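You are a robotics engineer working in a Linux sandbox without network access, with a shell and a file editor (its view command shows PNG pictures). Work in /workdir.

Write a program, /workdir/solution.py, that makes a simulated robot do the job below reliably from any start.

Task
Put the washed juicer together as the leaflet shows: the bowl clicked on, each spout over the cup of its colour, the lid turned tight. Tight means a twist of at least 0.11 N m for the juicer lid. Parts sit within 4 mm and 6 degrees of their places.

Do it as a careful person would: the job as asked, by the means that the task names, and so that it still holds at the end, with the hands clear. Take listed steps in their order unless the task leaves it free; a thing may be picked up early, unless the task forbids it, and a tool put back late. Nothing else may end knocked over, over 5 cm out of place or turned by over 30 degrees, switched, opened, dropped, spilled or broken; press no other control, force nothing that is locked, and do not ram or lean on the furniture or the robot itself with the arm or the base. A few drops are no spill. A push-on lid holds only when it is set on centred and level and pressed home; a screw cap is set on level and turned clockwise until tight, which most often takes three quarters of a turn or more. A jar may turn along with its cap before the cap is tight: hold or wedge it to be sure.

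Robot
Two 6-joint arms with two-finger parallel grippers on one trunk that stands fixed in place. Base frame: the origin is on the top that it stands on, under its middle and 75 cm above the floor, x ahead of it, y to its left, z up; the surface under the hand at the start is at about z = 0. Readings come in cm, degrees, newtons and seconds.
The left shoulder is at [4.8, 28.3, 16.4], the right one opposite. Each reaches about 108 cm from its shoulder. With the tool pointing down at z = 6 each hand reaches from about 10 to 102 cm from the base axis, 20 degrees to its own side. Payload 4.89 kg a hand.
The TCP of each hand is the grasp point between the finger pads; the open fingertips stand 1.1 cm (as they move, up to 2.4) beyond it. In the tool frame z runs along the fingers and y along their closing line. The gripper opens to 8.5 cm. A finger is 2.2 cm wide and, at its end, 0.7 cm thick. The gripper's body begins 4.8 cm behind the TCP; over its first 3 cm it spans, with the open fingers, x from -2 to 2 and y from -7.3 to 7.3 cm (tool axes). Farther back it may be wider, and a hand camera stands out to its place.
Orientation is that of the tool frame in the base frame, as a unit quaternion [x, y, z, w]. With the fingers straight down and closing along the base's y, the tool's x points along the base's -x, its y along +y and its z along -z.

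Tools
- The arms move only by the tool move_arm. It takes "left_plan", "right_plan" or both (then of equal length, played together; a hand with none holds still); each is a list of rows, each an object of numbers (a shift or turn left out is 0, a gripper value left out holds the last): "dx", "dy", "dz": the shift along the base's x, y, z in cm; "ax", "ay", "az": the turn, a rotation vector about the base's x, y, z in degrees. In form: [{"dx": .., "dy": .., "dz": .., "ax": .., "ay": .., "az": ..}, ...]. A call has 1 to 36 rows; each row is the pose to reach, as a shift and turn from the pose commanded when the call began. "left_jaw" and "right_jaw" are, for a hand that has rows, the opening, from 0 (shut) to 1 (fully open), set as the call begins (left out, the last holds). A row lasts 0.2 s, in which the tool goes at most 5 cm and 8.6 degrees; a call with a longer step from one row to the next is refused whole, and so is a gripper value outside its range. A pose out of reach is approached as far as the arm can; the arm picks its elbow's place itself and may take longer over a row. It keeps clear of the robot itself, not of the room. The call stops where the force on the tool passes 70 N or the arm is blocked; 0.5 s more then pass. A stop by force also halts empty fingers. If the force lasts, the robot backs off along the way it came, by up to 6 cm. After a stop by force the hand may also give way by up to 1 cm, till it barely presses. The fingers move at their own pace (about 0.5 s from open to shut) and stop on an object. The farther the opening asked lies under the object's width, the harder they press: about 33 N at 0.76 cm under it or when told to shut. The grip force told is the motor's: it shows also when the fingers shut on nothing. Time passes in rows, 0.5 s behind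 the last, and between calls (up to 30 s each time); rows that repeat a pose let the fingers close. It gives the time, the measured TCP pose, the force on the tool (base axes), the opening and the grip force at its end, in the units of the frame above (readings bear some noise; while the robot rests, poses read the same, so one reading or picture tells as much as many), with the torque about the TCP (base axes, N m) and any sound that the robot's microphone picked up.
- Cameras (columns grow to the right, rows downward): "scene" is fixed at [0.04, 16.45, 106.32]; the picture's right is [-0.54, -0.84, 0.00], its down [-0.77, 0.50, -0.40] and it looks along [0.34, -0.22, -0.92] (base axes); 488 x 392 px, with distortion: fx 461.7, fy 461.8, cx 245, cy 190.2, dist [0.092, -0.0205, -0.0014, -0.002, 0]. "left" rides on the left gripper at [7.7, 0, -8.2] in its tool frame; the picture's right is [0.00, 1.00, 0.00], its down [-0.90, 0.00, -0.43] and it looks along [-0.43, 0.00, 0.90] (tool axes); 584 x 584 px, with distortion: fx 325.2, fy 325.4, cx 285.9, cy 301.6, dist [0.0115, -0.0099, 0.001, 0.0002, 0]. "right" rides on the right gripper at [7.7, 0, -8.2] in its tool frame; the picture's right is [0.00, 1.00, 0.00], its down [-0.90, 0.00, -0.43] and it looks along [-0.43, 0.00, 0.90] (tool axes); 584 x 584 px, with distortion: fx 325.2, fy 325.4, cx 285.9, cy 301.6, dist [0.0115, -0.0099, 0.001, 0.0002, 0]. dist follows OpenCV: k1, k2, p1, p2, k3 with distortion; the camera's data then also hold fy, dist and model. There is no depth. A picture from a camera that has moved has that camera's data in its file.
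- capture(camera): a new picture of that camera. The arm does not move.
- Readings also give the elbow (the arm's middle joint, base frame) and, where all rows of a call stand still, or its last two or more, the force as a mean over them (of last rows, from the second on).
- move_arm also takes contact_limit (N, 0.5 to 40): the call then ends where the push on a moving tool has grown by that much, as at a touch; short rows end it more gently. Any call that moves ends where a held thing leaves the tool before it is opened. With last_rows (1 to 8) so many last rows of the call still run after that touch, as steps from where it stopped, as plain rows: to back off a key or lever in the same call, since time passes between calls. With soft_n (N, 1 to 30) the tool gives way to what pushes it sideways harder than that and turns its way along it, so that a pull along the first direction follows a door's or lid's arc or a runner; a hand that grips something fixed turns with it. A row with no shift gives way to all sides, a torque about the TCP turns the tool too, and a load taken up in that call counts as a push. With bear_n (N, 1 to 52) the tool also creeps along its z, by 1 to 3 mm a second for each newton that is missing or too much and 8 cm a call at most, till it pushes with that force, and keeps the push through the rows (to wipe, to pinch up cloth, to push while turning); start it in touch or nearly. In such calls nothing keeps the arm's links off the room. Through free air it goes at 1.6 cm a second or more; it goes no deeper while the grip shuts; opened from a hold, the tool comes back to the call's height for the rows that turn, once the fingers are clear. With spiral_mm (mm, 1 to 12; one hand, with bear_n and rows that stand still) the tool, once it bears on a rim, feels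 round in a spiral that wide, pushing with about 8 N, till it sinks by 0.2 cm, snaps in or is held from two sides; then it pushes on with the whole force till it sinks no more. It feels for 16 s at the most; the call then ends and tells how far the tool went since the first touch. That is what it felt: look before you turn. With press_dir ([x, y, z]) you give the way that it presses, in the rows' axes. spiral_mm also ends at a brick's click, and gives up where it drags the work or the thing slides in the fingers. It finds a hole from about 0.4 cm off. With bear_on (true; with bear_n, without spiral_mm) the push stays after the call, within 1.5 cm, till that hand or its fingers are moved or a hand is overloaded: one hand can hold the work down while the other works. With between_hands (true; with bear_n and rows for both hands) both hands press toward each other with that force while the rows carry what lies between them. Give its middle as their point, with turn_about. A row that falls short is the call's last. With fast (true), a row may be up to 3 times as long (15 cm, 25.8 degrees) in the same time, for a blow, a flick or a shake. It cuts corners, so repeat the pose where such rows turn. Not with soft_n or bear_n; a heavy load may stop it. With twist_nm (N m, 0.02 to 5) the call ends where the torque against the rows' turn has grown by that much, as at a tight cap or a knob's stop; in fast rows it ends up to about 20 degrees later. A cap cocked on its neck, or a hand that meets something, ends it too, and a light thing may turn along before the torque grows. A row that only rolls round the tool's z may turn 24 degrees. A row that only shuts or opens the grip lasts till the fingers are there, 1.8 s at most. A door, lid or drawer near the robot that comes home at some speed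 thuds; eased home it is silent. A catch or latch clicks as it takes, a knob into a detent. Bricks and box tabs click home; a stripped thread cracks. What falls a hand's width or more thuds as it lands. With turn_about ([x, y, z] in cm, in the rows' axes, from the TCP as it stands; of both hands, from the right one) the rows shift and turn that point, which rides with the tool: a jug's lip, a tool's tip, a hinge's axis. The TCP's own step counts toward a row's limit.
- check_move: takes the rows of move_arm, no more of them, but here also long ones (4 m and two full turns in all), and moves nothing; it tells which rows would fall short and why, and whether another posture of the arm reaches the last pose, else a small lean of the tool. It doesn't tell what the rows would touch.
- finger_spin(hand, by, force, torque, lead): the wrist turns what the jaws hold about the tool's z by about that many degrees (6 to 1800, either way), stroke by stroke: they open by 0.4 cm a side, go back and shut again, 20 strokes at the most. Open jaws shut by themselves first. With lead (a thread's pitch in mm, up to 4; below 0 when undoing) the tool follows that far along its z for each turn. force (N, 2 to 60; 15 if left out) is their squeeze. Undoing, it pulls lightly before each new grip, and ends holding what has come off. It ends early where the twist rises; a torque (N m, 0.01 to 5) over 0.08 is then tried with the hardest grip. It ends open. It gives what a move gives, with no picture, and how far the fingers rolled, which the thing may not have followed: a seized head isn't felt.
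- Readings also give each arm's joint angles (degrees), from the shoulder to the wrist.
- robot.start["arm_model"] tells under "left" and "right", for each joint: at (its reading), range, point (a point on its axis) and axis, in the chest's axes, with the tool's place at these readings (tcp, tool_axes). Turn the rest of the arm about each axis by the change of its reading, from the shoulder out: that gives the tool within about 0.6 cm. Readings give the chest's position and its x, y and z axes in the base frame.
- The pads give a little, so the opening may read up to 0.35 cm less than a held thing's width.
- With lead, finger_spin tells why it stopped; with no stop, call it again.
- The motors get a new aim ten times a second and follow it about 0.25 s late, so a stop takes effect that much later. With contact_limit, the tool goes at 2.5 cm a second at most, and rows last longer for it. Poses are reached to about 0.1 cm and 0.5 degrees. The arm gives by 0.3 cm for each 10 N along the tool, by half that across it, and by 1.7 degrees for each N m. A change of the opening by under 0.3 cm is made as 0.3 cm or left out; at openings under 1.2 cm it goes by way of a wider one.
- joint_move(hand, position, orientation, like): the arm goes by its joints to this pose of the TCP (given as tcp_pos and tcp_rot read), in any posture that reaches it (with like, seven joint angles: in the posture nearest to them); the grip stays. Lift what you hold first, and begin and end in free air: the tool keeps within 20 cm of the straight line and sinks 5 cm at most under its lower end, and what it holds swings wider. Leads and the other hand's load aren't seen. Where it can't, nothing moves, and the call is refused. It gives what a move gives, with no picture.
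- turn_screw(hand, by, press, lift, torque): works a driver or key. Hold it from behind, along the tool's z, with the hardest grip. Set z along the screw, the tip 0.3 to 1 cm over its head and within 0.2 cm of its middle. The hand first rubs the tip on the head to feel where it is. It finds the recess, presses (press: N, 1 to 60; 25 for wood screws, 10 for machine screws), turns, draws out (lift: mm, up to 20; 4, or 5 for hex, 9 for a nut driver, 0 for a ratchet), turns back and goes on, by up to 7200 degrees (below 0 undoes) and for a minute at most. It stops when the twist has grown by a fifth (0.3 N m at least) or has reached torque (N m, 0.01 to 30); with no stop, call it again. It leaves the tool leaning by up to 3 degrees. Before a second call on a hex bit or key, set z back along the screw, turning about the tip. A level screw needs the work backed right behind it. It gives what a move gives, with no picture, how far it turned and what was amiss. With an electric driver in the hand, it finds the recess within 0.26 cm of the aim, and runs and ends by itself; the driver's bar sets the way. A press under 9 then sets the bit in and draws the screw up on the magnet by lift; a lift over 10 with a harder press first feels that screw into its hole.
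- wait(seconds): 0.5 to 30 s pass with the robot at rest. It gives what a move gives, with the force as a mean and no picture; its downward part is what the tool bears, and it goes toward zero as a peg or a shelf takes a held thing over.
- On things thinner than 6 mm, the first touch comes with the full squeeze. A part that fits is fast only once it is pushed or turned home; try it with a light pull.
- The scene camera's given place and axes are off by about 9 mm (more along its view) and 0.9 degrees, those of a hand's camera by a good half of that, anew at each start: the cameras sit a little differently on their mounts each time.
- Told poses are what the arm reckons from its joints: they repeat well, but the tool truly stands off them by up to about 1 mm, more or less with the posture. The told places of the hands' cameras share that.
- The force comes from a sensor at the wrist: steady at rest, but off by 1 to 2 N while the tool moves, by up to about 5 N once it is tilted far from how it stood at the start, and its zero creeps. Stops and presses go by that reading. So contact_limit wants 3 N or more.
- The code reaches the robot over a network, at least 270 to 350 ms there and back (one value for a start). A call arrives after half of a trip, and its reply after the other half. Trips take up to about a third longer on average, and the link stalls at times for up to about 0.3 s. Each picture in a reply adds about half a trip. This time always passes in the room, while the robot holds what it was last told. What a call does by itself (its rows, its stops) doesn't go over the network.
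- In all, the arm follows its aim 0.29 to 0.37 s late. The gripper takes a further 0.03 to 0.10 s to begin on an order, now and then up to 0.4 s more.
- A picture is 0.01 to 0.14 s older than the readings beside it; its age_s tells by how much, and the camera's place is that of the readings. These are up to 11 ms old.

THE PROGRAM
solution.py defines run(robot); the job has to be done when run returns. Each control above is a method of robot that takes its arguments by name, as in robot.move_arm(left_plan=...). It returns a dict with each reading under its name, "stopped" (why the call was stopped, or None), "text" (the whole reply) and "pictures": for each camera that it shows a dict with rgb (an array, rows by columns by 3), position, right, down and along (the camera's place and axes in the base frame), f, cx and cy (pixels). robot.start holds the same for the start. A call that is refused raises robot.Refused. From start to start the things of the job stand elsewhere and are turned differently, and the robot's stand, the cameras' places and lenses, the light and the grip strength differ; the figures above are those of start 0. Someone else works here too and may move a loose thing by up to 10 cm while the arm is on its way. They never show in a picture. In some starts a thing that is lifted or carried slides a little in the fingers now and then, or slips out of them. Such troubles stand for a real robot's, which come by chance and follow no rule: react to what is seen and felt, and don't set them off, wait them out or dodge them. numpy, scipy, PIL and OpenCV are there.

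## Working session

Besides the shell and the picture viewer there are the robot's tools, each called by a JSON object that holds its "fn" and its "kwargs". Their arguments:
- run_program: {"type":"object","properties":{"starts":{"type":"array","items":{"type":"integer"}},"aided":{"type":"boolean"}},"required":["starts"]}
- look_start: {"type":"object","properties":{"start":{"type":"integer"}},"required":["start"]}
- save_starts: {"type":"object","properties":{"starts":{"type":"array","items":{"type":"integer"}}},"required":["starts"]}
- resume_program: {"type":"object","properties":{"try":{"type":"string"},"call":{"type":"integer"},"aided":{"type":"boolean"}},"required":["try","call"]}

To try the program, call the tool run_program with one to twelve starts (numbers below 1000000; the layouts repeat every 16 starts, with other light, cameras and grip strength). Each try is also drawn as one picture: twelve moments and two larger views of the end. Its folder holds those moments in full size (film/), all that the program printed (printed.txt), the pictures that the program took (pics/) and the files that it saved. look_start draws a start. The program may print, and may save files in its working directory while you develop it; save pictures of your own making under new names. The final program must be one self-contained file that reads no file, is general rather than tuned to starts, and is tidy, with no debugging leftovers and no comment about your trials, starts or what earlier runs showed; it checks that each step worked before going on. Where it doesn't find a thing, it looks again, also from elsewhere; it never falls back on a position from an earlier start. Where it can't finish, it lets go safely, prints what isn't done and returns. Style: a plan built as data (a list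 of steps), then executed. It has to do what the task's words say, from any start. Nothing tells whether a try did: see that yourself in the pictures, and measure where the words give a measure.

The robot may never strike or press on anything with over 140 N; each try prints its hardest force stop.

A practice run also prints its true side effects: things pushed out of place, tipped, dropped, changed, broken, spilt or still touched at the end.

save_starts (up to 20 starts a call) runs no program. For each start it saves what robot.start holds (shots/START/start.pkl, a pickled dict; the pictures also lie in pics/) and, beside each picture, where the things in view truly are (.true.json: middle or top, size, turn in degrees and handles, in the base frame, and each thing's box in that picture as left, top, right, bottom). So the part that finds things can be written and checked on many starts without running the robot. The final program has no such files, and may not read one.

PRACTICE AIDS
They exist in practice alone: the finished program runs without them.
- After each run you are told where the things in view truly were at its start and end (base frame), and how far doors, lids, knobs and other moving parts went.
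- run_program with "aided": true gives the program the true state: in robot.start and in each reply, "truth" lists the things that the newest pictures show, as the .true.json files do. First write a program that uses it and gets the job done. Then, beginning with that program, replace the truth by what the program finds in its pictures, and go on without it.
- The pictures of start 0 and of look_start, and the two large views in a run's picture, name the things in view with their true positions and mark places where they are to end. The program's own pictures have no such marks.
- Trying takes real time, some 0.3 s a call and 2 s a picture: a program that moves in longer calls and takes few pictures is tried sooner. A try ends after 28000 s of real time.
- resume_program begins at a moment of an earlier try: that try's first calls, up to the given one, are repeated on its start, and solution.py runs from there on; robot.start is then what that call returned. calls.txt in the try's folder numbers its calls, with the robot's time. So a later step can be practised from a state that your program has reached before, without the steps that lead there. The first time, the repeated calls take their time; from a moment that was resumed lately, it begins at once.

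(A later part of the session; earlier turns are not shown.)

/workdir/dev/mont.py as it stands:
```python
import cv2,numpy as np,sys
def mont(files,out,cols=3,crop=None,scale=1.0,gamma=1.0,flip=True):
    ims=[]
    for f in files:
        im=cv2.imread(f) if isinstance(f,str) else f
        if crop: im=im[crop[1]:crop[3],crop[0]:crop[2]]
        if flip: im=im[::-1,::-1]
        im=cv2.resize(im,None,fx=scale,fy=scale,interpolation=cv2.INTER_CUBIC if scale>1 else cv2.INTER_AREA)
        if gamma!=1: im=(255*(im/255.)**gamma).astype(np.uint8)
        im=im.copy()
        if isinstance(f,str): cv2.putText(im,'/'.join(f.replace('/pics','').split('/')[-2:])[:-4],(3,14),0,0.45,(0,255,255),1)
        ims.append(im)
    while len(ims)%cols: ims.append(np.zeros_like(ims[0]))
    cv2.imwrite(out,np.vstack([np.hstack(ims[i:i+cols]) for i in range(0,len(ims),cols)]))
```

View /workdir/pics/a.png

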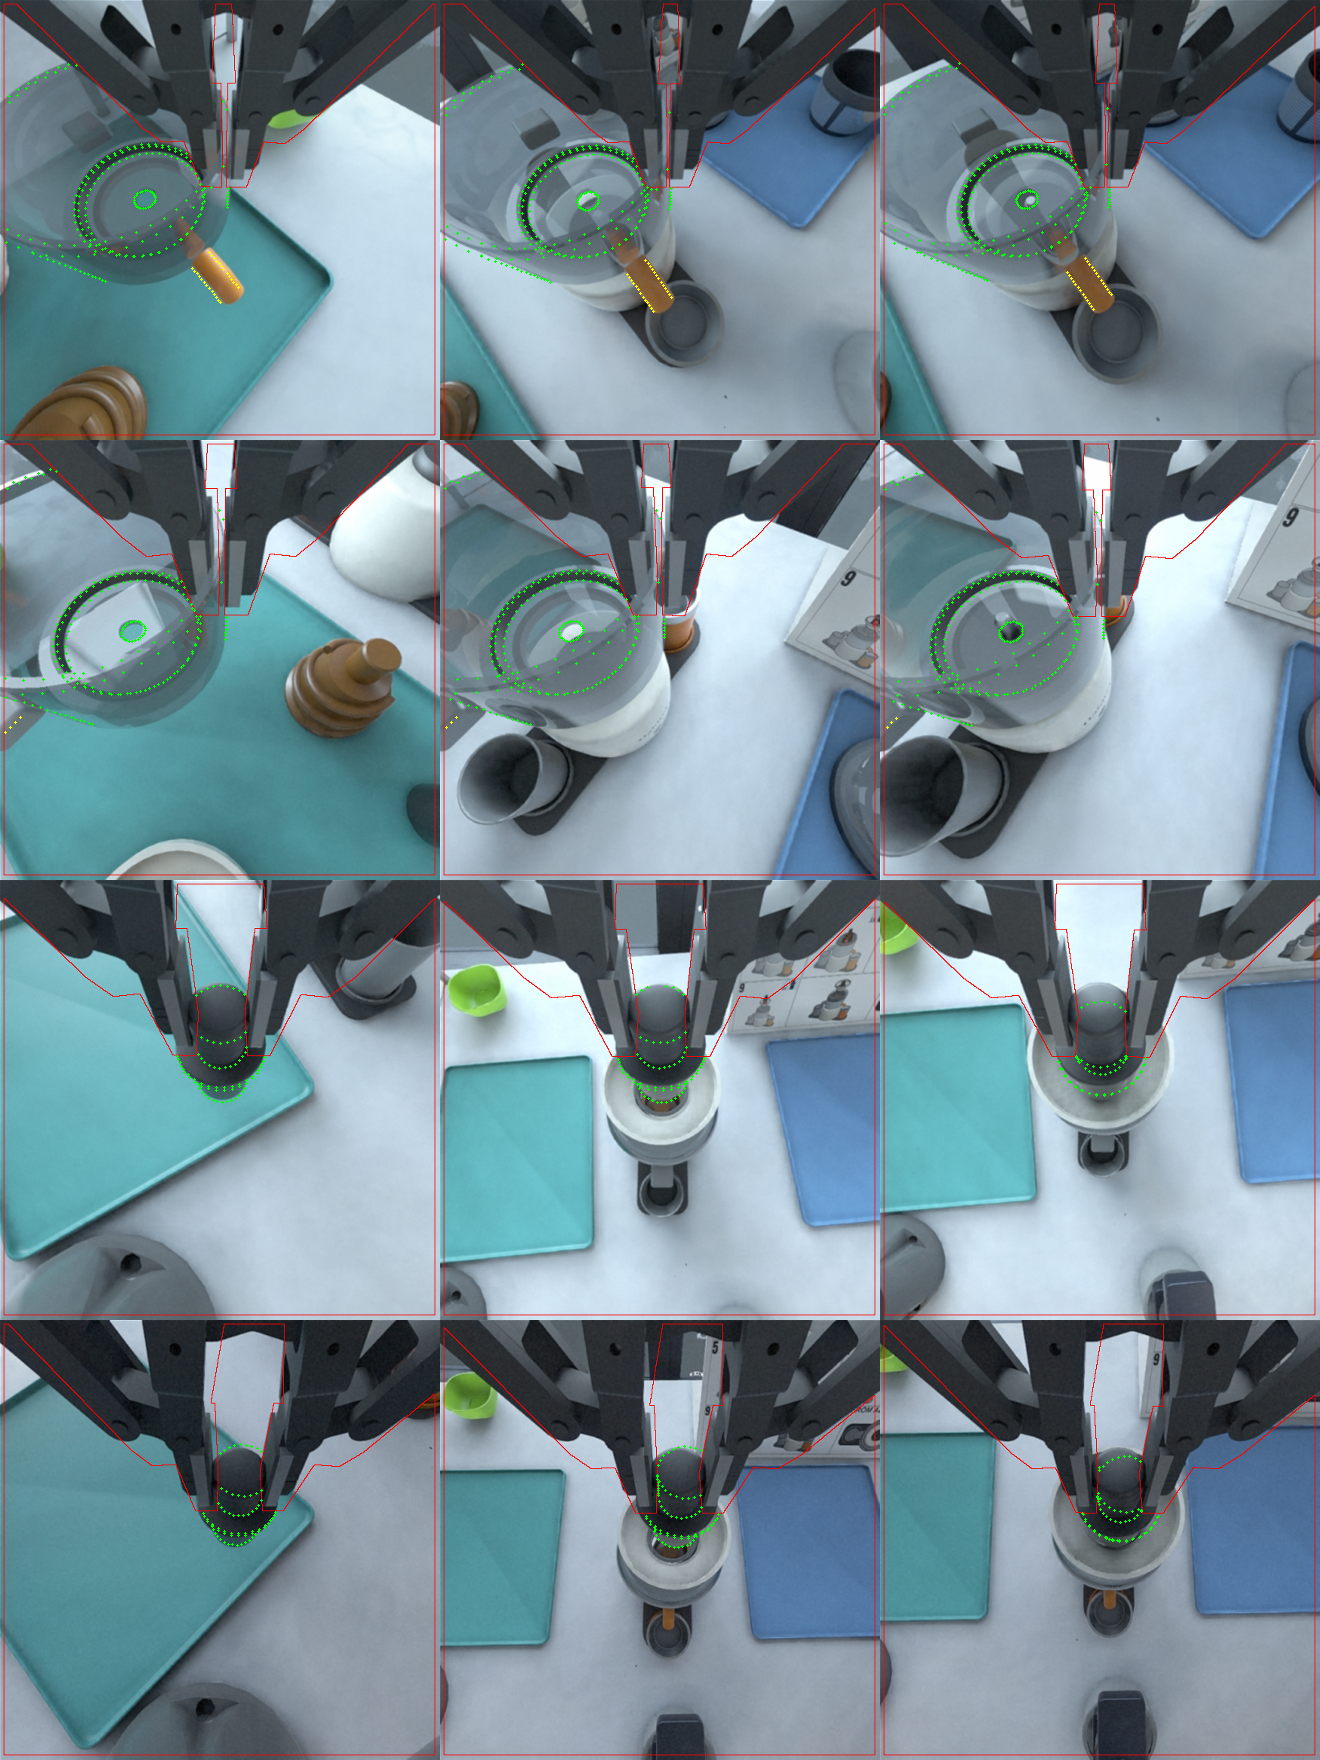

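```bash
cd /workdir && ls && cat build.sh && wc -l src/* dev/*.py && cat src/a_vision.py
```

```text
__pycache__
build.sh
dev
pics
runs
shots
solution.py
src
start0
#!/bin/bash
cd /workdir
if [ "$1" = final ]; then cat src/head.py src/a_vision.py src/b_arm.py src/c_job.py | grep -v '^ *note(' > solution.py
else cat src/a_vision.py src/b_arm.py src/c_job.py dev/harness.py > solution.py; fi
python3 -m py_compile solution.py && wc -l solution.py
  464 src/a_vision.py
   74 src/b_arm.py
  440 src/c_job.py
   49 dev/geo0.py
   35 dev/harness.py
   34 dev/job_data.py
   45 dev/lg.py
   37 dev/lib0.py
   44 dev/lib1.py
   11 dev/logs.py
   60 dev/m1.py
   45 dev/m2.py
   85 dev/mock.py
   14 dev/mont.py
   39 dev/t0.py
   14 dev/t1.py
   36 dev/t10.py
   19 dev/t11.py
   10 dev/t12.py
   44 dev/t2.py
   27 dev/t3.py
   17 dev/t4.py
   21 dev/t5.py
   16 dev/t6.py
   29 dev/t7.py
   26 dev/t8.py
   15 dev/t9.py
 1750 total
import copy
from dataclasses import dataclass
from itertools import product

import cv2
import numpy as np
from scipy.optimize import least_squares
from scipy.spatial.transform import Rotation

# ---------------------------------------------------------------- poses (4 x 4 matrices; cm, degrees)

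X, Y, Z, TILT_X, TILT_Y, YAW = range(6)


def pose(x=0.0, y=0.0, z=0.0, yaw=0.0, lean=0.0, roll=0.0):
    T = np.eye(4)
    T[:3, :3] = Rotation.from_euler('ZYX', [yaw, lean, roll], degrees=True).as_matrix()
    T[:3, 3] = x, y, z
    return T


def coordinates(T):
    """The six numbers that pose() makes T from."""
    return np.r_[T[:3, 3], Rotation.from_matrix(T[:3, :3]).as_euler('ZYX', degrees=True)]


def nudged(T, change):
    """T shifted by change[:3] and turned about its own origin by the rotation vector change[3:]."""
    T = T.copy()
    T[:3, :3] = cv2.Rodrigues(np.radians(np.array(change[3:], float)))[0] @ T[:3, :3]
    T[:3, 3] += change[:3]
    return T


def shifted(T, x=0.0, y=0.0, z=0.0):
    return pose(x, y, z) @ T


def moved(T, points):
    return points @ T[:3, :3].T + T[:3, 3]


def inverse(T):
    return np.linalg.inv(T)


def heading(angle):
    return np.array([np.cos(np.radians(angle)), np.sin(np.radians(angle))])


def wrapped(angle):
    return (angle + 180) % 360 - 180


def yaw_of(T):
    return np.degrees(np.arctan2(T[1, 0], T[0, 0]))


def tilt_of(T):
    return np.degrees(np.arccos(np.clip(T[2, 2], -1, 1)))


def apart(A, B):
    return np.linalg.norm(A[:2, 3] - B[:2, 3])


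# ---------------------------------------------------------------- shapes


def circle(r, z, x=0.0):
    """Points and tangents of a level circle."""
    a = np.linspace(0, 2 * np.pi, int(20 + 8 * r), endpoint=False)
    return np.c_[x + r * np.cos(a), r * np.sin(a), 0 * a + z], np.c_[-np.sin(a), np.cos(a), 0 * a]


def line(start, end):
    """Points and tangents of a straight edge."""
    run = np.subtract(end, start)
    length = np.linalg.norm(run)
    steps = np.linspace(0.1, 0.9, int(5 + 1.5 * length))[:, None]
    return start + steps * run, np.tile(run / length, (len(steps), 1))


class Shape:
    """A round body that stands on its origin.

    section: its outline as (radius, height) corners; rims: the corners that show as circles;
    backs: those that show only on the side away from the camera; flanks: the stretches of the
    outline that show as silhouettes; pipes: (start, end, radius) of tubes on it; extra: any other edges.
    """

    def __init__(self, section, rims, backs=(), flanks=(), pipes=(), extra=(), clear=False):
        self.section, self.flanks, self.pipes, self.clear = np.array(section, float), flanks, pipes, clear
        self.radius, self.height = self.section.max(0)
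        self.curves = [circle(*rim) for rim in rims] + list(extra)
        self.backs = [circle(*rim) for rim in backs]
        self.solid = np.zeros((260, 140), np.uint8)
        cv2.fillPoly(self.solid, [np.int32(self.section * 20)], 1)
        self.solid[:, 1:] = cv2.erode(self.solid, np.ones((3, 3)), borderValue=0)[:, 1:]

    def edges(self, eye):
        """Points and tangents of all edges, with the silhouettes as seen from eye."""
        curves = list(self.curves)
        for points, tangents in self.backs:
            away = (points * (eye - points))[:, :2].sum(1) < 0
            curves.append((points[away], tangents[away]))
        for (r0, z0), (r1, z1) in self.flanks:
            grazing = (r0 + (r1 - r0) / (z1 - z0) * (eye[2] - z0)) / (np.hypot(*eye[:2]) + 1e-9)
            for side in (-1, 1) if abs(grazing) < 0.9 else ():
                out = heading(np.degrees(np.arctan2(eye[1], eye[0]) + side * np.arccos(grazing)))
                curves.append(line([*(r0 * out), z0], [*(r1 * out), z1]))
        for start, end, radius in self.pipes:
            out = np.cross(np.subtract(end, start), eye - start)
            out *= radius / np.linalg.norm(out)
            curves += [line(start + side * out, end + side * out) for side in (-1, 1)]
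        return [np.vstack(column) for column in zip(*curves)]

    def hides(self, points, eye):
        """Which of the points this body hides from eye."""
        ray = eye - points
        ray /= np.linalg.norm(ray, axis=1)[:, None]
        nearest = ((np.array([0, 0, self.height / 2]) - points) * ray).sum(1)
        half = np.hypot(self.radius, self.height / 2)
        along = np.maximum(nearest[:, None] + np.arange(-half, half, 0.12), 0.2)
        x, y, z = (np.float32(points[:, [i]] + along * ray[:, [i]]) * 20 for i in range(3))
        return cv2.remap(self.solid, np.hypot(x, y), z, cv2.INTER_NEAREST).any(1)

    def room(self, points):
        """How far the points stay from this body and from the space under it."""
        beyond = np.c_[np.hypot(points[:, 0], points[:, 1]), points[:, 2]][:, None] - self.section
        return np.linalg.norm(beyond.clip(0), axis=2).min()


class Assembly:
    """Several (shape, pose) members that are seen as one body."""

    clear = False

    def __init__(self, members):
        self.members = [(shape, T) for shape, T in members if shape.curves]
        self.height = max(T[2, 3] + shape.height for shape, T in members)

    def edges(self, eye):
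        curves = []
        for shape, T in self.members:
            points, tangents = shape.edges(moved(inverse(T), eye))
            curves.append((moved(T, points), tangents @ T[:3, :3].T))
        return [np.vstack(column) for column in zip(*curves)]

    def hides(self, points, eye):
        return np.any([shape.hides(moved(inverse(T), points), moved(inverse(T), eye)) for shape, T in self.members], 0)


RING_X = 9.79
BASE = Shape([(0, 0), (6.2, 0), (6.2, 5.5), (5.75, 7.95), (3.1, 7.95), (3.0, 8.7), (0.5, 8.7), (0.5, 11), (0, 11)],
             rims=[(3.08, 7.98)], backs=[(3.04, 8.55)],
             extra=[circle(r, 1.09, x) for r in (2.85, 3.12) for x in (-RING_X, RING_X)]
             + [line((x0, y, 0.54), (x1, y, 0.54)) for x0, x1 in ((-11.5, -5), (5, 9.5)) for y in (-3.99, 3.99)]
             + [line((-13.48, -2, 0.54), (-13.48, 2, 0.54))])
MOTOR = Shape(BASE.section, rims=[(3.08, 7.98), (5.65, 7.9), (6.2, 0.6)], backs=[(3.04, 8.55)],
              flanks=[((6.2, 0.6), (6.2, 5.5))])
PLATE = Shape([(0, 0), (3.8, 0), (3.8, 0.5), (0, 0.5)], rims=[])
CUP = Shape([(0, 0), (2.54, 0), (2.89, 6), (2.67, 6), (2.38, 0.38), (0, 0.38)],
            rims=[(2.54, 0), (2.89, 6), (2.67, 6), (2.38, 0.38)], flanks=[((2.54, 0), (2.89, 6))])
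SIEVE = Shape([(0, 0), (2.1, 0), (2.4, 0.85), (2.95, 0.85), (2.95, 2), (2.62, 2), (1.88, 0.3), (0, 0.3)],
              rims=[(2.94, 0.85), (2.95, 1.99), (2.62, 1.98), (1.88, 0.31)])
BOWL = Shape([(0, 0), (5.45, 0), (5.55, 7.5), (5.17, 7.5), (5.1, 1.4), (0, 1.4)],
             rims=[(5.55, 7.45), (5.17, 7.5), (3.83, 1.42), (4.01, 1.91), (0.69, 1.4)], backs=[(4.27, 1.87)],
             flanks=[((5.45, 0), (5.55, 7.5))], clear=True)
SPOUTS = Shape([(0, 0), (5.55, 0), (5.55, 7.5), (0, 7.5)], rims=[],
               pipes=[((5.7, 0, 2.25), (7.2, 0, 2.05), 0.62), ((7.2, 0, 2.05), (8.3, 0, 1.4), 0.62)],
               extra=[line((-6.1, y, 2.9), (-8.55, y, 2.3)) for y in (-1.23, 1.23)]
               + [line((-8.65, -1.2, 2.2), (-8.65, 1.2, 2.2))])
SPOUT_ROOM = Shape([(0, 0), (1.7, 0), (1.7, 3.2), (0, 3.2)], rims=[])
STRAINER = Shape([(3.26, 0), (3.65, 0), (4.7, 6.1), (4.93, 6.1), (4.93, 7.3), (4.5, 7.3), (4.4, 6.1)],
                 rims=[(3.26, 0), (3.65, 0), (4.93, 6.1), (4.92, 7.29), (4.5, 7.3)], flanks=[((3.65, 0), (4.7, 6.1))])
AUGER = Shape([(0, 0), (3.04, 0), (3.04, 0.45), (1.72, 5.17), (0.82, 5.35), (0.82, 7.4), (0, 7.4)],
              rims=[(3.04, 0), (1.72, 5.17), (0.87, 5.33), (0.81, 7.37)], backs=[(3.05, 0.45)],
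              flanks=[((0.82, 5.35), (0.82, 7.4))])
LID = Shape([(0, 0), (6.1, 0), (6.1, 0.76), (5.42, 2.77), (2.26, 2.8), (2.26, 5.6), (2.65, 5.8), (2.65, 6.1),
             (2.26, 6.1), (2.26, 7.5), (0, 7.5)],
            rims=[(6.1, 0), (6.1, 0.76), (5.42, 2.77), (2.66, 5.8), (2.64, 6.09), (2.26, 7.45), (1.98, 7.46)],
            flanks=[((2.26, 2.9), (2.26, 5.6))])
HOPPER = Shape([(2.3, 0), (2.65, 0), (2.65, 1.1), (4.55, 2.35), (4.56, 3.3), (4.22, 3.3), (4.2, 2.4), (2.28, 1.27)],
               rims=[(2.3, 0.2), (4.52, 2.36), (4.56, 3.27), (4.23, 3.27), (4.2, 2.37), (2.28, 1.27)])
PUSHER = Shape([(0, 0), (1.69, 0), (1.69, 4.75), (2.22, 4.75), (2.22, 5.15), (1.25, 5.15), (1.25, 8), (0, 8)],
               rims=[(1.69, 0.03), (2.22, 4.75), (2.21, 5.15), (1.22, 5.15), (1.26, 7.82)],
               flanks=[((1.69, 0), (1.69, 4.75)), ((1.25, 5.15), (1.25, 7.8))])


def fingertip(width):
    """How far the fingertips stand beyond the TCP at this opening."""
    return 2.4 - 5.715 * (1 - np.sqrt(1 - (width / 11.43 - 0.105) ** 2))


def gripper_blocks(width):
    """The gripper as convex blocks in the hand's frame, each given by its corners."""
    tip, y = fingertip(width), width / 2
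    pad = [(1.15, y - 0.05, tip), (1.15, y + 0.8, tip), (1.15, y - 0.05, tip - 3.9), (1.15, y + 1.3, tip - 3.9)]
    links = [(1.4, y + 0.4, tip - 3.7), (1.4, y + 2.0, tip - 3.5), (2.0, y + 0.3, tip - 4.3), (1.4, y + 2.5, tip - 4.2),
             (1.4, 4.6 + 0.6 * y, -6), (2.0, 0.4 * y, -7)]
    return [np.array([(front * x, side * y, -z) for x, y, z in block for front in (-1, 1)])
            for block in (pad, links) for side in (-1, 1)]


def hand_points(width):
    """Points on the outside of the gripper, its camera and the wrist, in the hand's frame."""
    camera = [(x, y, z) for x, z in ((-10, 7.5), (-5.8, 6)) for y in (-2.5, 0, 2.5)]
    return np.vstack(gripper_blocks(width) + [camera] + [circle(4.5, z)[0][::5] for z in (8, 13, 18, 23)])


# ---------------------------------------------------------------- pictures

FINE = (0.15, 0.08, 0.06)


class View:
    """One picture of a hand camera. mount is that camera's correction, shared by all its views."""

    def __init__(self, picture, hand, width, mount):
        self.mount = mount
        self.told = np.eye(4)
        axes = np.array([picture['right'], picture['down'], picture['along']]).T
        self.told[:3, :3], self.told[:3, 3] = Rotation.from_matrix(axes).as_matrix(), picture['position']
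        self.focal = np.array([picture['f'], picture.get('fy', picture['f'])])
        self.centre = np.array([picture['cx'], picture['cy']])
        lens = np.array([[self.focal[0], 0, self.centre[0]], [0, self.focal[1], self.centre[1]], [0, 0, 1]])
        size = picture['rgb'].shape[1::-1]
        maps = cv2.initUndistortRectifyMap(lens, np.array(picture.get('dist', [0.0] * 5)), None, lens, size, cv2.CV_32F)
        rgb = cv2.remap(np.float32(picture['rgb']) / 255, *maps, cv2.INTER_CUBIC, borderMode=cv2.BORDER_REPLICATE)
        self.rgb = cv2.GaussianBlur(rgb.clip(0, 1), (0, 0), 0.7)
        self.tone = np.sqrt(self.rgb + 0.02)

        # How clearly an edge runs through each pixel, and which way, as a vector at twice its angle.
        gx, gy = (cv2.Sobel(self.tone, -1, *order) / 8 for order in ((1, 0), (0, 1)))
        xx, yy, xy = (cv2.GaussianBlur((a * b).sum(2), (0, 0), 1.0) for a, b in ((gx, gx), (gy, gy), (gx, gy)))
        self.faint = 0.004 + 1.5 * np.sqrt(np.percentile(xx + yy, 30))
        self.grain = np.dstack([yy - xx, -2 * xy]) / (xx + yy + self.faint ** 2)[..., None]

        self.open = np.zeros(size[::-1], np.uint8)
        self.open[4:-4, 4:-4] = 1
        for block in gripper_blocks(width):
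            cv2.fillConvexPoly(self.open, cv2.convexHull(np.int32(self.pixels(moved(hand, block)))), 0)
        self.open = cv2.erode(self.open, np.ones((5, 5)))
        self.grain *= self.open[..., None]

    def within(self, frame):
        """The same view, with places given in this frame."""
        view = copy.copy(self)
        view.told = inverse(frame) @ self.told
        return view

    def camera(self, change=0.0):
        return self.told @ nudged(np.eye(4), self.mount + change)

    def pixels(self, points, change=0.0):
        seen = moved(inverse(self.camera(change)), points)
        return seen[..., :2] / np.maximum(seen[..., 2:], 0.5) * self.focal + self.centre

    @staticmethod
    def read(image, pixels, how=cv2.INTER_LINEAR):
        return cv2.remap(image, np.float32(pixels).reshape(len(pixels), -1, 2), None, how)

    def in_sight(self, points, bodies=()):
        """Which of the points lie in the picture, hidden neither by the gripper nor by a (shape, pose) of bodies."""
        seen = self.read(self.open, self.pixels(points), cv2.INTER_NEAREST)[:, 0] > 0
        for shape, T in bodies:
            if seen.any():
                back = inverse(T)
                seen[seen] = ~shape.hides(moved(back, points[seen]), moved(back, self.camera()[:3, 3]))
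        return seen

    def outline(self, shape, T):
        """Points and tangents of those edges of the shape at T that it does not hide itself."""
        eye = moved(inverse(T), self.camera()[:3, 3])
        points, tangents = shape.edges(eye)
        keep = shape.clear | ~shape.hides(points, eye)
        return moved(T, points[keep]), tangents[keep] @ T[:3, :3].T

    def agreement(self, points, tangents, shifts):
        """For each shift of these edges, how well the picture's edges run along them (0 to 1)."""
        back = inverse(self.camera())
        seen = np.float32(moved(back, points))[None] + np.float32(shifts @ back[:3, :3].T)[:, None]
        way = np.float32(tangents @ back[:3, :3].T)
        depth = np.maximum(seen[..., 2], 0.5)
        u, v = seen[..., 0] / depth, seen[..., 1] / depth
        du, dv = way[:, 0] - u * way[:, 2], way[:, 1] - v * way[:, 2]
        (fx, fy), (cx, cy) = np.float32(self.focal), np.float32(self.centre)
        u, v = u * fx + cx, v * fy + cy
        grain = cv2.remap(self.grain, u, v, cv2.INTER_LINEAR)
        match = (grain[..., 0] * (du * du - dv * dv) + grain[..., 1] * 2 * du * dv) / (du * du + dv * dv + 1e-9)
        shown = cv2.remap(self.open, u, v, cv2.INTER_NEAREST).sum(1)
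        return match.sum(1) / np.maximum(shown, 0.6 * len(points))

    def edges_across(self, pixels, normals, reach):
        """Offsets and strengths of the edges that cross the normals through these pixels."""
        steps = np.arange(-reach - 1, reach + 1.1, 0.5)
        lines = pixels[:, None] + steps[:, None] * normals[:, None]
        sideways = normals[:, None, ::-1] * (1, -1)
        tone = sum(self.read(self.tone, lines + k * sideways, cv2.INTER_CUBIC) for k in (-1, 0, 1)) / 3
        slope = np.linalg.norm(tone[:, 2:] - tone[:, :-2], axis=2)
        before, here, after = slope[:, :-2], slope[:, 1:-1], slope[:, 2:]
        peak = (here >= before) & (here > after)
        offsets = steps[2:-2] + peak * 0.25 * (before - after) / np.minimum(before - 2 * here + after, -1e-9)
        return offsets, peak * here ** 2 / (here ** 2 + (2.5 * self.faint) ** 2)

    def warmth(self, points):
        """How orange the picture is at these points: about 0 for grey, over 0.3 for orange and brown."""
        red, _, blue = self.read(self.rgb, self.pixels(points))[:, 0].T
        return (red - blue) / (red + blue + 0.04)


def fit(views, shape, T, free=(X, Y), others=(), spreads=FINE, calibrate=False):
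    """Refines the free coordinates of the pose T until the shape's edges lie on those of the views.

    Edges count as far off as the spreads say (cm). With calibrate the camera's mount is refined too.
    Returns the pose and the share of the edges in sight that were found.
    """
    changes = np.eye(12)[list(free) + [6, 7, 8, 9, 10, 11] * calibrate]
    stiffness = np.diag(changes @ ([1, 1, 1, 0.05, 0.05, 0.05] + [1] * 6))
    found = 0.0
    for spread in spreads:
        rates, offsets, strengths, widths = [], [], [], []
        scale = max(view.focal[0] / np.linalg.norm(view.camera()[:3, 3] - T[:3, 3] - T[:3, 2] * shape.height / 2)
                    for view in views)
        for view in views:
            points, tangents = view.outline(shape, T)
            seen = view.in_sight(points, others)
            if seen.sum() < 8:
                continue
            points, pixels = points[seen], view.pixels(points[seen])
            normals = (view.pixels(points + 0.01 * tangents[seen]) - pixels)[:, ::-1] * (1, -1)
            normals /= np.linalg.norm(normals, axis=1)[:, None] + 1e-12
            own = moved(inverse(T), points)
            varied = [view.pixels(moved(nudged(T, 0.01 * c[:6]), own), 0.01 * c[6:]) for c in changes]
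            rates.append(((varied - pixels) * normals).sum(2).T / 0.01)
            offset, strength = view.edges_across(pixels, normals, np.ceil(2.5 * spread * scale + 1))
            offsets.append(offset)
            strengths.append(strength)
            distance = np.linalg.norm(points - view.camera()[:3, 3], axis=1)
            widths.append(np.maximum(spread * view.focal[0] / distance, 0.6))
        if not rates:
            return T, 0.0
        rates, offsets, strengths, widths = map(np.concatenate, (rates, offsets, strengths, widths))
        step = np.zeros(len(changes))
        for _ in range(10):
            pull = strengths * np.exp(-0.5 * ((offsets - (rates @ step)[:, None]) / widths[:, None]) ** 2)
            total = pull.sum(1) + 1e-9
            weight = total / (total + 0.2)
            aim = (pull * offsets).sum(1) / total
            step = np.linalg.solve(rates.T * weight @ rates + stiffness, rates.T @ (weight * aim))
        change = step @ changes
        T, found = nudged(T, change[:6]), np.minimum(total, 1).mean()
        views[0].mount += change[6:]
    return T, found


def grid(*halves, step):
    """Shifts that fill a box of these half widths."""
    axes = [np.arange(-round(half / step), round(half / step) + 1) * step for half in halves]
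    return np.stack(np.meshgrid(*axes, indexing='ij'), -1).reshape(-1, len(halves))


def sweep(view, shape, middle, half, count=4, tile=9.0, step=0.3):
    """The places within half (x, y) of the pose middle where the picture looks most like the shape."""
    shifts = grid(tile / 2, tile / 2, 0, step=step)
    hits = []
    for corner in grid(*half, 0, step=tile):
        T = shifted(middle, *corner)
        if view.in_sight(moved(T, grid(4, 4, 0, step=4) + (0, 0, shape.height / 2))).any():
            points, tangents = view.outline(shape, T)
            score = view.agreement(points[::2], tangents[::2], shifts)
            hits.append((score.max(), shifted(T, *shifts[score.argmax()])))
    best = []
    for score, T in sorted(hits, key=lambda hit: -hit[0]):
        if len(best) < count and all(apart(T, other) > 2 for other in best):
            best.append(T)
    return best


def likeness(view, shape, T, others=()):
    """How well the picture shows the shape at T (0 to 1), and what share of its edges is in sight."""
    points, tangents = view.outline(shape, T)
    seen = view.in_sight(points, others) if len(points) else np.zeros(1, bool)
    if seen.sum() < 8:
        return 0.0, 0.0
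    return float(view.agreement(points[seen], tangents[seen], np.zeros((1, 3)))[0]), seen.mean()


def settle(views, shape, poses, half, others=()):
    """The pose, within half (x, y, z) of one of these poses, where the pictures are most like the shape."""
    shifts = grid(*half, step=0.2)
    best, top = poses[0], 0.0
    for T in poses:
        score = np.zeros(len(shifts))
        for view in views:
            points, tangents = view.outline(shape, T)
            seen = view.in_sight(points, others)
            if seen.sum() >= 8:
                score += view.agreement(points[seen], tangents[seen], shifts)
        if score.max() > top:
            best, top = shifted(T, *shifts[score.argmax()]), score.max()
    return best


def turned(T, yaws=(0,), leans=(0,), rolls=(0,)):
    return [T @ pose(0, 0, 0, *angles) for angles in product(yaws, leans, rolls)]


def reconsider(view, shape, expected, rivals, half, free, others=()):
    """The expected pose, unless the picture clearly favours one near the rivals; and its likeness."""
    rival = fit([view], shape, settle([view], shape, rivals, half, others), free, others)[0]
    kept, new = (likeness(view, shape, T, others)[0] for T in (expected, rival))
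    note('reconsider', kept, new, coordinates(inverse(expected) @ rival))
    return (rival, new) if new > kept + 0.08 else (expected, kept)


def spouts_aligned(views, T, yaws):
    """The bowl's pose T, turned about its axis (by about one of the yaws) so that x points along the orange spout."""
    views = [view.within(T) for view in views]
    tube = np.array([(x, 0, 3.9 - 0.2 * x) for x in np.arange(6, 8.1, 0.5)])

    def support(turn):
        points = moved(turn, tube)
        edges = sum(np.prod(likeness(view, SPOUTS, turn)) for view in views)
        return edges + sum((view.warmth(points).clip(0, 0.5) * view.in_sight(points)).mean() for view in views)

    return T @ fit(views, SPOUTS, max((pose(yaw=yaw) for yaw in yaws), key=support), (YAW,))[0]


def find_base(view):
    """The pose of the juicer's base in the picture, or None. Its x axis points to the orange ring."""
    ring = circle(2.98, 1.0, RING_X)[0]
    best, top = None, 0.55
    for T in sweep(view, MOTOR, pose(*view.camera()[:2, 3]), (27, 27), count=3):
        T = fit([view], MOTOR, T, (X, Y, Z), spreads=(0.25, *FINE))[0]
        T = max(turned(T, range(0, 360, 3)), key=lambda T: view.warmth(moved(T, ring)).clip(0, 0.5).mean())
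        T = fit([view], BASE, settle([view], BASE, turned(T, range(-12, 13, 2)), (0.4, 0.4, 0.8)), (X, Y, Z, YAW))[0]
        score = likeness(view, BASE, T)[0]
        if score > top and abs(T[2, 3]) < 3:
            best, top = shifted(T, z=-T[2, 3]), score
    return best


def calibrate(views, guess):
    """Corrects the camera's mount from several views of the base. Returns the base's pose, or None."""
    points = BASE.edges(np.array([0, 0, 30.0]))[0][::5]
    seen = []
    for view in views:
        T = settle([view], BASE, turned(guess, (-1.5, 0, 1.5)), (2, 2, 2.4))
        seen.append(view.pixels(moved(fit([view], BASE, T, (X, Y, Z, YAW))[0], points)))

    def errors(x):
        world = moved(pose(x[6], x[7], 0, x[8]), points)
        return np.concatenate([(view.pixels(world, x[:6]) - pixels).ravel() for view, pixels in zip(views, seen)])

    x = least_squares(errors, [0] * 6 + [*guess[:2, 3], yaw_of(guess)], loss='soft_l1').x
    before = views[0].mount.copy()
    views[0].mount += x[:6]
    T = fit(views, BASE, pose(x[6], x[7], 0, x[8]), (X, Y, YAW), spreads=(0.1, 0.06, 0.05, 0.05), calibrate=True)[0]
    if min(likeness(view, BASE, T)[0] for view in views) < 0.55:
        views[0].mount[:] = before
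        return None
    return T
```

```bash
cd /workdir && cat src/b_arm.py && cat dev/harness.py && cat dev/lg.py && cat dev/sum.sh
```

```text
# ---------------------------------------------------------------- arms


class Trouble(Exception):
    """A step did not go as planned."""


class Arm:
    """One arm. Its poses are those of the hand's frame: the TCP, with z up the tool and the camera toward -x."""

    def __init__(self, robot, side, readings):
        self.robot, self.side, self.readings = robot, side, readings
        self.sign = 1 if side == 'left' else -1
        self.column = np.array(robot.start['arm_model'][side]['point'][0][:2])
        self.mount = np.zeros(6)
        self.park = pose(32, 44 * self.sign, 36)

    def reading(self, name):
        return np.array(self.readings[f'{self.side}_{name}'])

    @property
    def pose(self):
        T = pose(*self.reading('tcp_pos'))
        T[:3, :3] = Rotation.from_quat(self.reading('tcp_rot')).as_matrix() * (-1, 1, -1)
        return T

    @property
    def width(self):
        return float(self.reading('gripper_width'))

    def plan(self, poses):
        here = self.pose
        rows = [np.r_[T[:3, 3] - here[:3, 3], Rotation.from_matrix(T[:3, :3] @ here[:3, :3].T).as_rotvec(degrees=True)]
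                for T in poses]
        return {f'{self.side}_plan': [dict(zip(('dx', 'dy', 'dz', 'ax', 'ay', 'az'), row.tolist())) for row in rows]}

    def play(self, poses, jaw=None, **options):
        """One call of move_arm through these poses. Returns its reply."""
        if jaw is not None:
            options[f'{self.side}_jaw'] = min(jaw / 8.5, 1.0)
        reply = self.robot.move_arm(**self.plan(poses), **options)
        self.readings.update(reply)
        return reply

    def path(self, goals, step, turn=7.5):
        """Short steps from here through the goals; the wrist never turns through the back."""
        poses, start = [], coordinates(self.pose)
        for goal in map(coordinates, goals):
            run = goal - start
            count = int(max(np.linalg.norm(run[:3]) / step, np.linalg.norm(run[3:]) / turn)) + 1
            poses += [pose(*(start + run * (i + 1) / count)) for i in range(count)]
            start = goal
        return poses

    def go(self, *goals, jaw=None, step=4.0, **options):
        """Moves through the goals. Returns why it was stopped, or None."""
        poses = self.path(goals, step)
        for first in range(0, len(poses), 22):
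            stopped = self.play(poses[first:first + 22], jaw, **options)['stopped']
            if stopped:
                return stopped
        return None

    def reaches(self, poses, jaw):
        return 'every row is in reach' in self.robot.check_move(**self.plan(poses), **{f'{self.side}_jaw': jaw / 8.5})

    def set_jaw(self, jaw):
        self.play([self.pose] * 4, jaw)

    def look(self):
        picture = self.robot.capture(camera=self.side)['pictures'][self.side]
        return View(picture, self.pose, self.width, self.mount)


# ---- development only: records every call
import pickle as _pk, time as _tm
_job = run
class _Rec:
    def __init__(s, robot):
        s._r = robot; s.Refused = robot.Refused; s.start = robot.start; s.log = [('start', {}, robot.start)]
    def __getattr__(s, name):
        f = getattr(s._r, name)
        def call(**kw):
            r = f(**kw); s.log.append((name, kw, r))
            if name not in ('capture', 'check_move'):
                std = ('clock', 'chest', 'right joints', 'left joints', 'truth') + tuple(h + k for h in ('left_', 'right_') for k in ('tcp_', 'force', 'torque', 'gripper_width', 'grip_force', 'joint angles', 'elbow', 'mean force'))
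                extra = [l[:150] for l in r['text'].split('\n') if l and not l.startswith(std)]
                h = 'left' if 'left_plan' in kw else 'right'
                o = {k: (round(v, 2) if isinstance(v, float) else v) for k, v in kw.items() if not k.endswith('plan')}
                s.out.write(f"{len(s.log)-1} t={r['clock']:.1f} {h[0]} p={r[h+'_tcp_pos']} yaw={np.degrees(np.arctan2(*(-Rotation.from_quat(r[h+'_tcp_rot']).as_matrix()[1::-1,0]))):.1f} F={r[h+'_force']} T={r[h+'_torque']} w={r[h+'_gripper_width']} {o} {' | '.join(extra)}\n")
            else:
                s.out.write(f"{len(s.log)-1} {name} {r['text'][:200] if name == 'check_move' else ''}\n")
            return r
        return call
def run(robot):
    import builtins, traceback
    rec = _Rec(robot); rec.out = open('trace.txt', 'w')
    def say(*a, **k):
        builtins.print(*a, **k); rec.out.write('## ' + ' '.join(map(str, a)) + '\n')
    globals()['print'] = say
    globals()['note'] = lambda *a: rec.out.write('   # ' + ' '.join(str(np.round(x, 2)) if isinstance(x, (np.ndarray, float, np.floating)) else str(x) for x in a) + '\n')
    try:
        _job(rec)
    except Exception:
        say(traceback.format_exc())
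    finally:
        rec.out.close(); _pk.dump(rec.log, open('log.pkl', 'wb'))
import sys,pickle,glob,time,re,importlib.util
sys.path[:0]=['/workdir/dev']
import numpy as np,cv2
from mont import mont
G={'note':lambda *a:None,'__name__':'sol'}
exec(''.join(open(f'/workdir/src/{f}.py').read() for f in('a_vision','b_arm','c_job')),G)
globals().update({k:v for k,v in G.items() if k!='__name__'})
np.set_printoptions(suppress=True,precision=2,linewidth=200)
NAMES=dict(zip(['pulp cup','juice cup','juice sieve','juicing bowl','strainer basket','auger','juicer lid','hopper','pusher'],PARTS))
def hand_of(r,h):
    T=pose(*r[h+'_tcp_pos']); T[:3,:3]=Rotation.from_quat(r[h+'_tcp_rot']).as_matrix()*(-1,1,-1); return T
class Run:
    def __init__(s,d,mounts=True):
        s.d=d=d if d[0]=='/' else '/workdir/runs/'+d; s.log=pickle.load(open(d+'/log.pkl','rb')); s.trace=open(d+'/trace.txt').read().split('\n')
        s.M={h:np.zeros(6) for h in('left','right')}; s.base={}; s.notes={}; i=0
        for l in s.trace:
            if l[:1].isdigit(): i=int(l.split()[0])
            elif l.strip(): s.notes.setdefault(i,[]).append(l.strip('# '))
            m=re.match(r'\s+# base (\w+) \[(.*?)\] \[(.*?)\]',l)
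            if m:
                s.base[m[1]]=pose(*map(float,m[2].split()))
                if mounts: s.M[m[1]][:]=list(map(float,m[3].split()))
        s.caps=[]; last=s.log[0][2]; s.last={}
        for i,(n,kw,r) in enumerate(s.log):
            if n=='capture': s.caps.append(i); s.last[i]=last
            elif 'left_tcp_pos' in r: last=r
    def view(s,i):
        n,kw,r=s.log[i]; h=kw['camera']; last=s.last[i]
        v=View(r['pictures'][h],hand_of(last,h),last[h+'_gripper_width'],s.M[h]); v.side=h; v.i=i; v.hand=hand_of(last,h); v.w=last[h+'_gripper_width']
        v.truth={t['name']:t for t in r.get('truth') or []}; return v
    def find(s,pat):
        """capture indices just before notes that match"""
        return [max(c for c in s.caps if c<=i) for i,L in s.notes.items() if any(re.search(pat,l) for l in L)]
def tpose(t): return pose(t['centre'][0],t['centre'][1],t['foot_top_z'][0],t['yaw'])
def draw(v,items,zoom=None,size=584,gamma=.7,others=(),mask=True):
    im=(255*v.rgb[:,:,::-1]**gamma).astype(np.uint8).copy()
    if mask: im[cv2.morphologyEx(v.open,cv2.MORPH_GRADIENT,np.ones((2,2)))>0]=(0,0,255)
    A=np.array([[size/584,0,0],[0,size/584,0]])
    if zoom is not None:
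        px=v.pixels(v.outline(*items[0])[0]).clip(0,584); c=(px.max(0)+px.min(0))/2; sc=size/((px.max(0)-px.min(0)).max()*zoom+1); A=np.array([[sc,0,size/2-sc*c[0]],[0,sc,size/2-sc*c[1]]])
    im=cv2.warpAffine(im,A,(size,size),flags=cv2.INTER_CUBIC)
    for k,(s,T) in enumerate(items):
        P,_=v.outline(s,T); P=P[v.in_sight(P,others)]
        for q in v.pixels(P)@A[:,:2].T+A[:,2]: cv2.circle(im,(int(round(q[0])),int(round(q[1]))),1,[(0,255,0),(0,255,255),(255,0,255)][k%3],-1)
    return im
#!/bin/bash
# compact notes of a run
for d in "$@"; do echo == $d; grep '#' /workdir/runs/$d/trace.txt | grep -v -e 'bottom' -e '# hits' -e '# base' | sed 's/  */ /g; s/reconsider/rc/; s/confirm [a-z ]*/cf /; s/assembly/as/; s/\[ /[/g; s/ \]/]/g; s/\([^0-9]\)0\.\([0-9]\)/\1.\2/g' | awk '{printf "%s;", substr($0,4,90)} /check|Trouble/{print ""}'; echo; done
```

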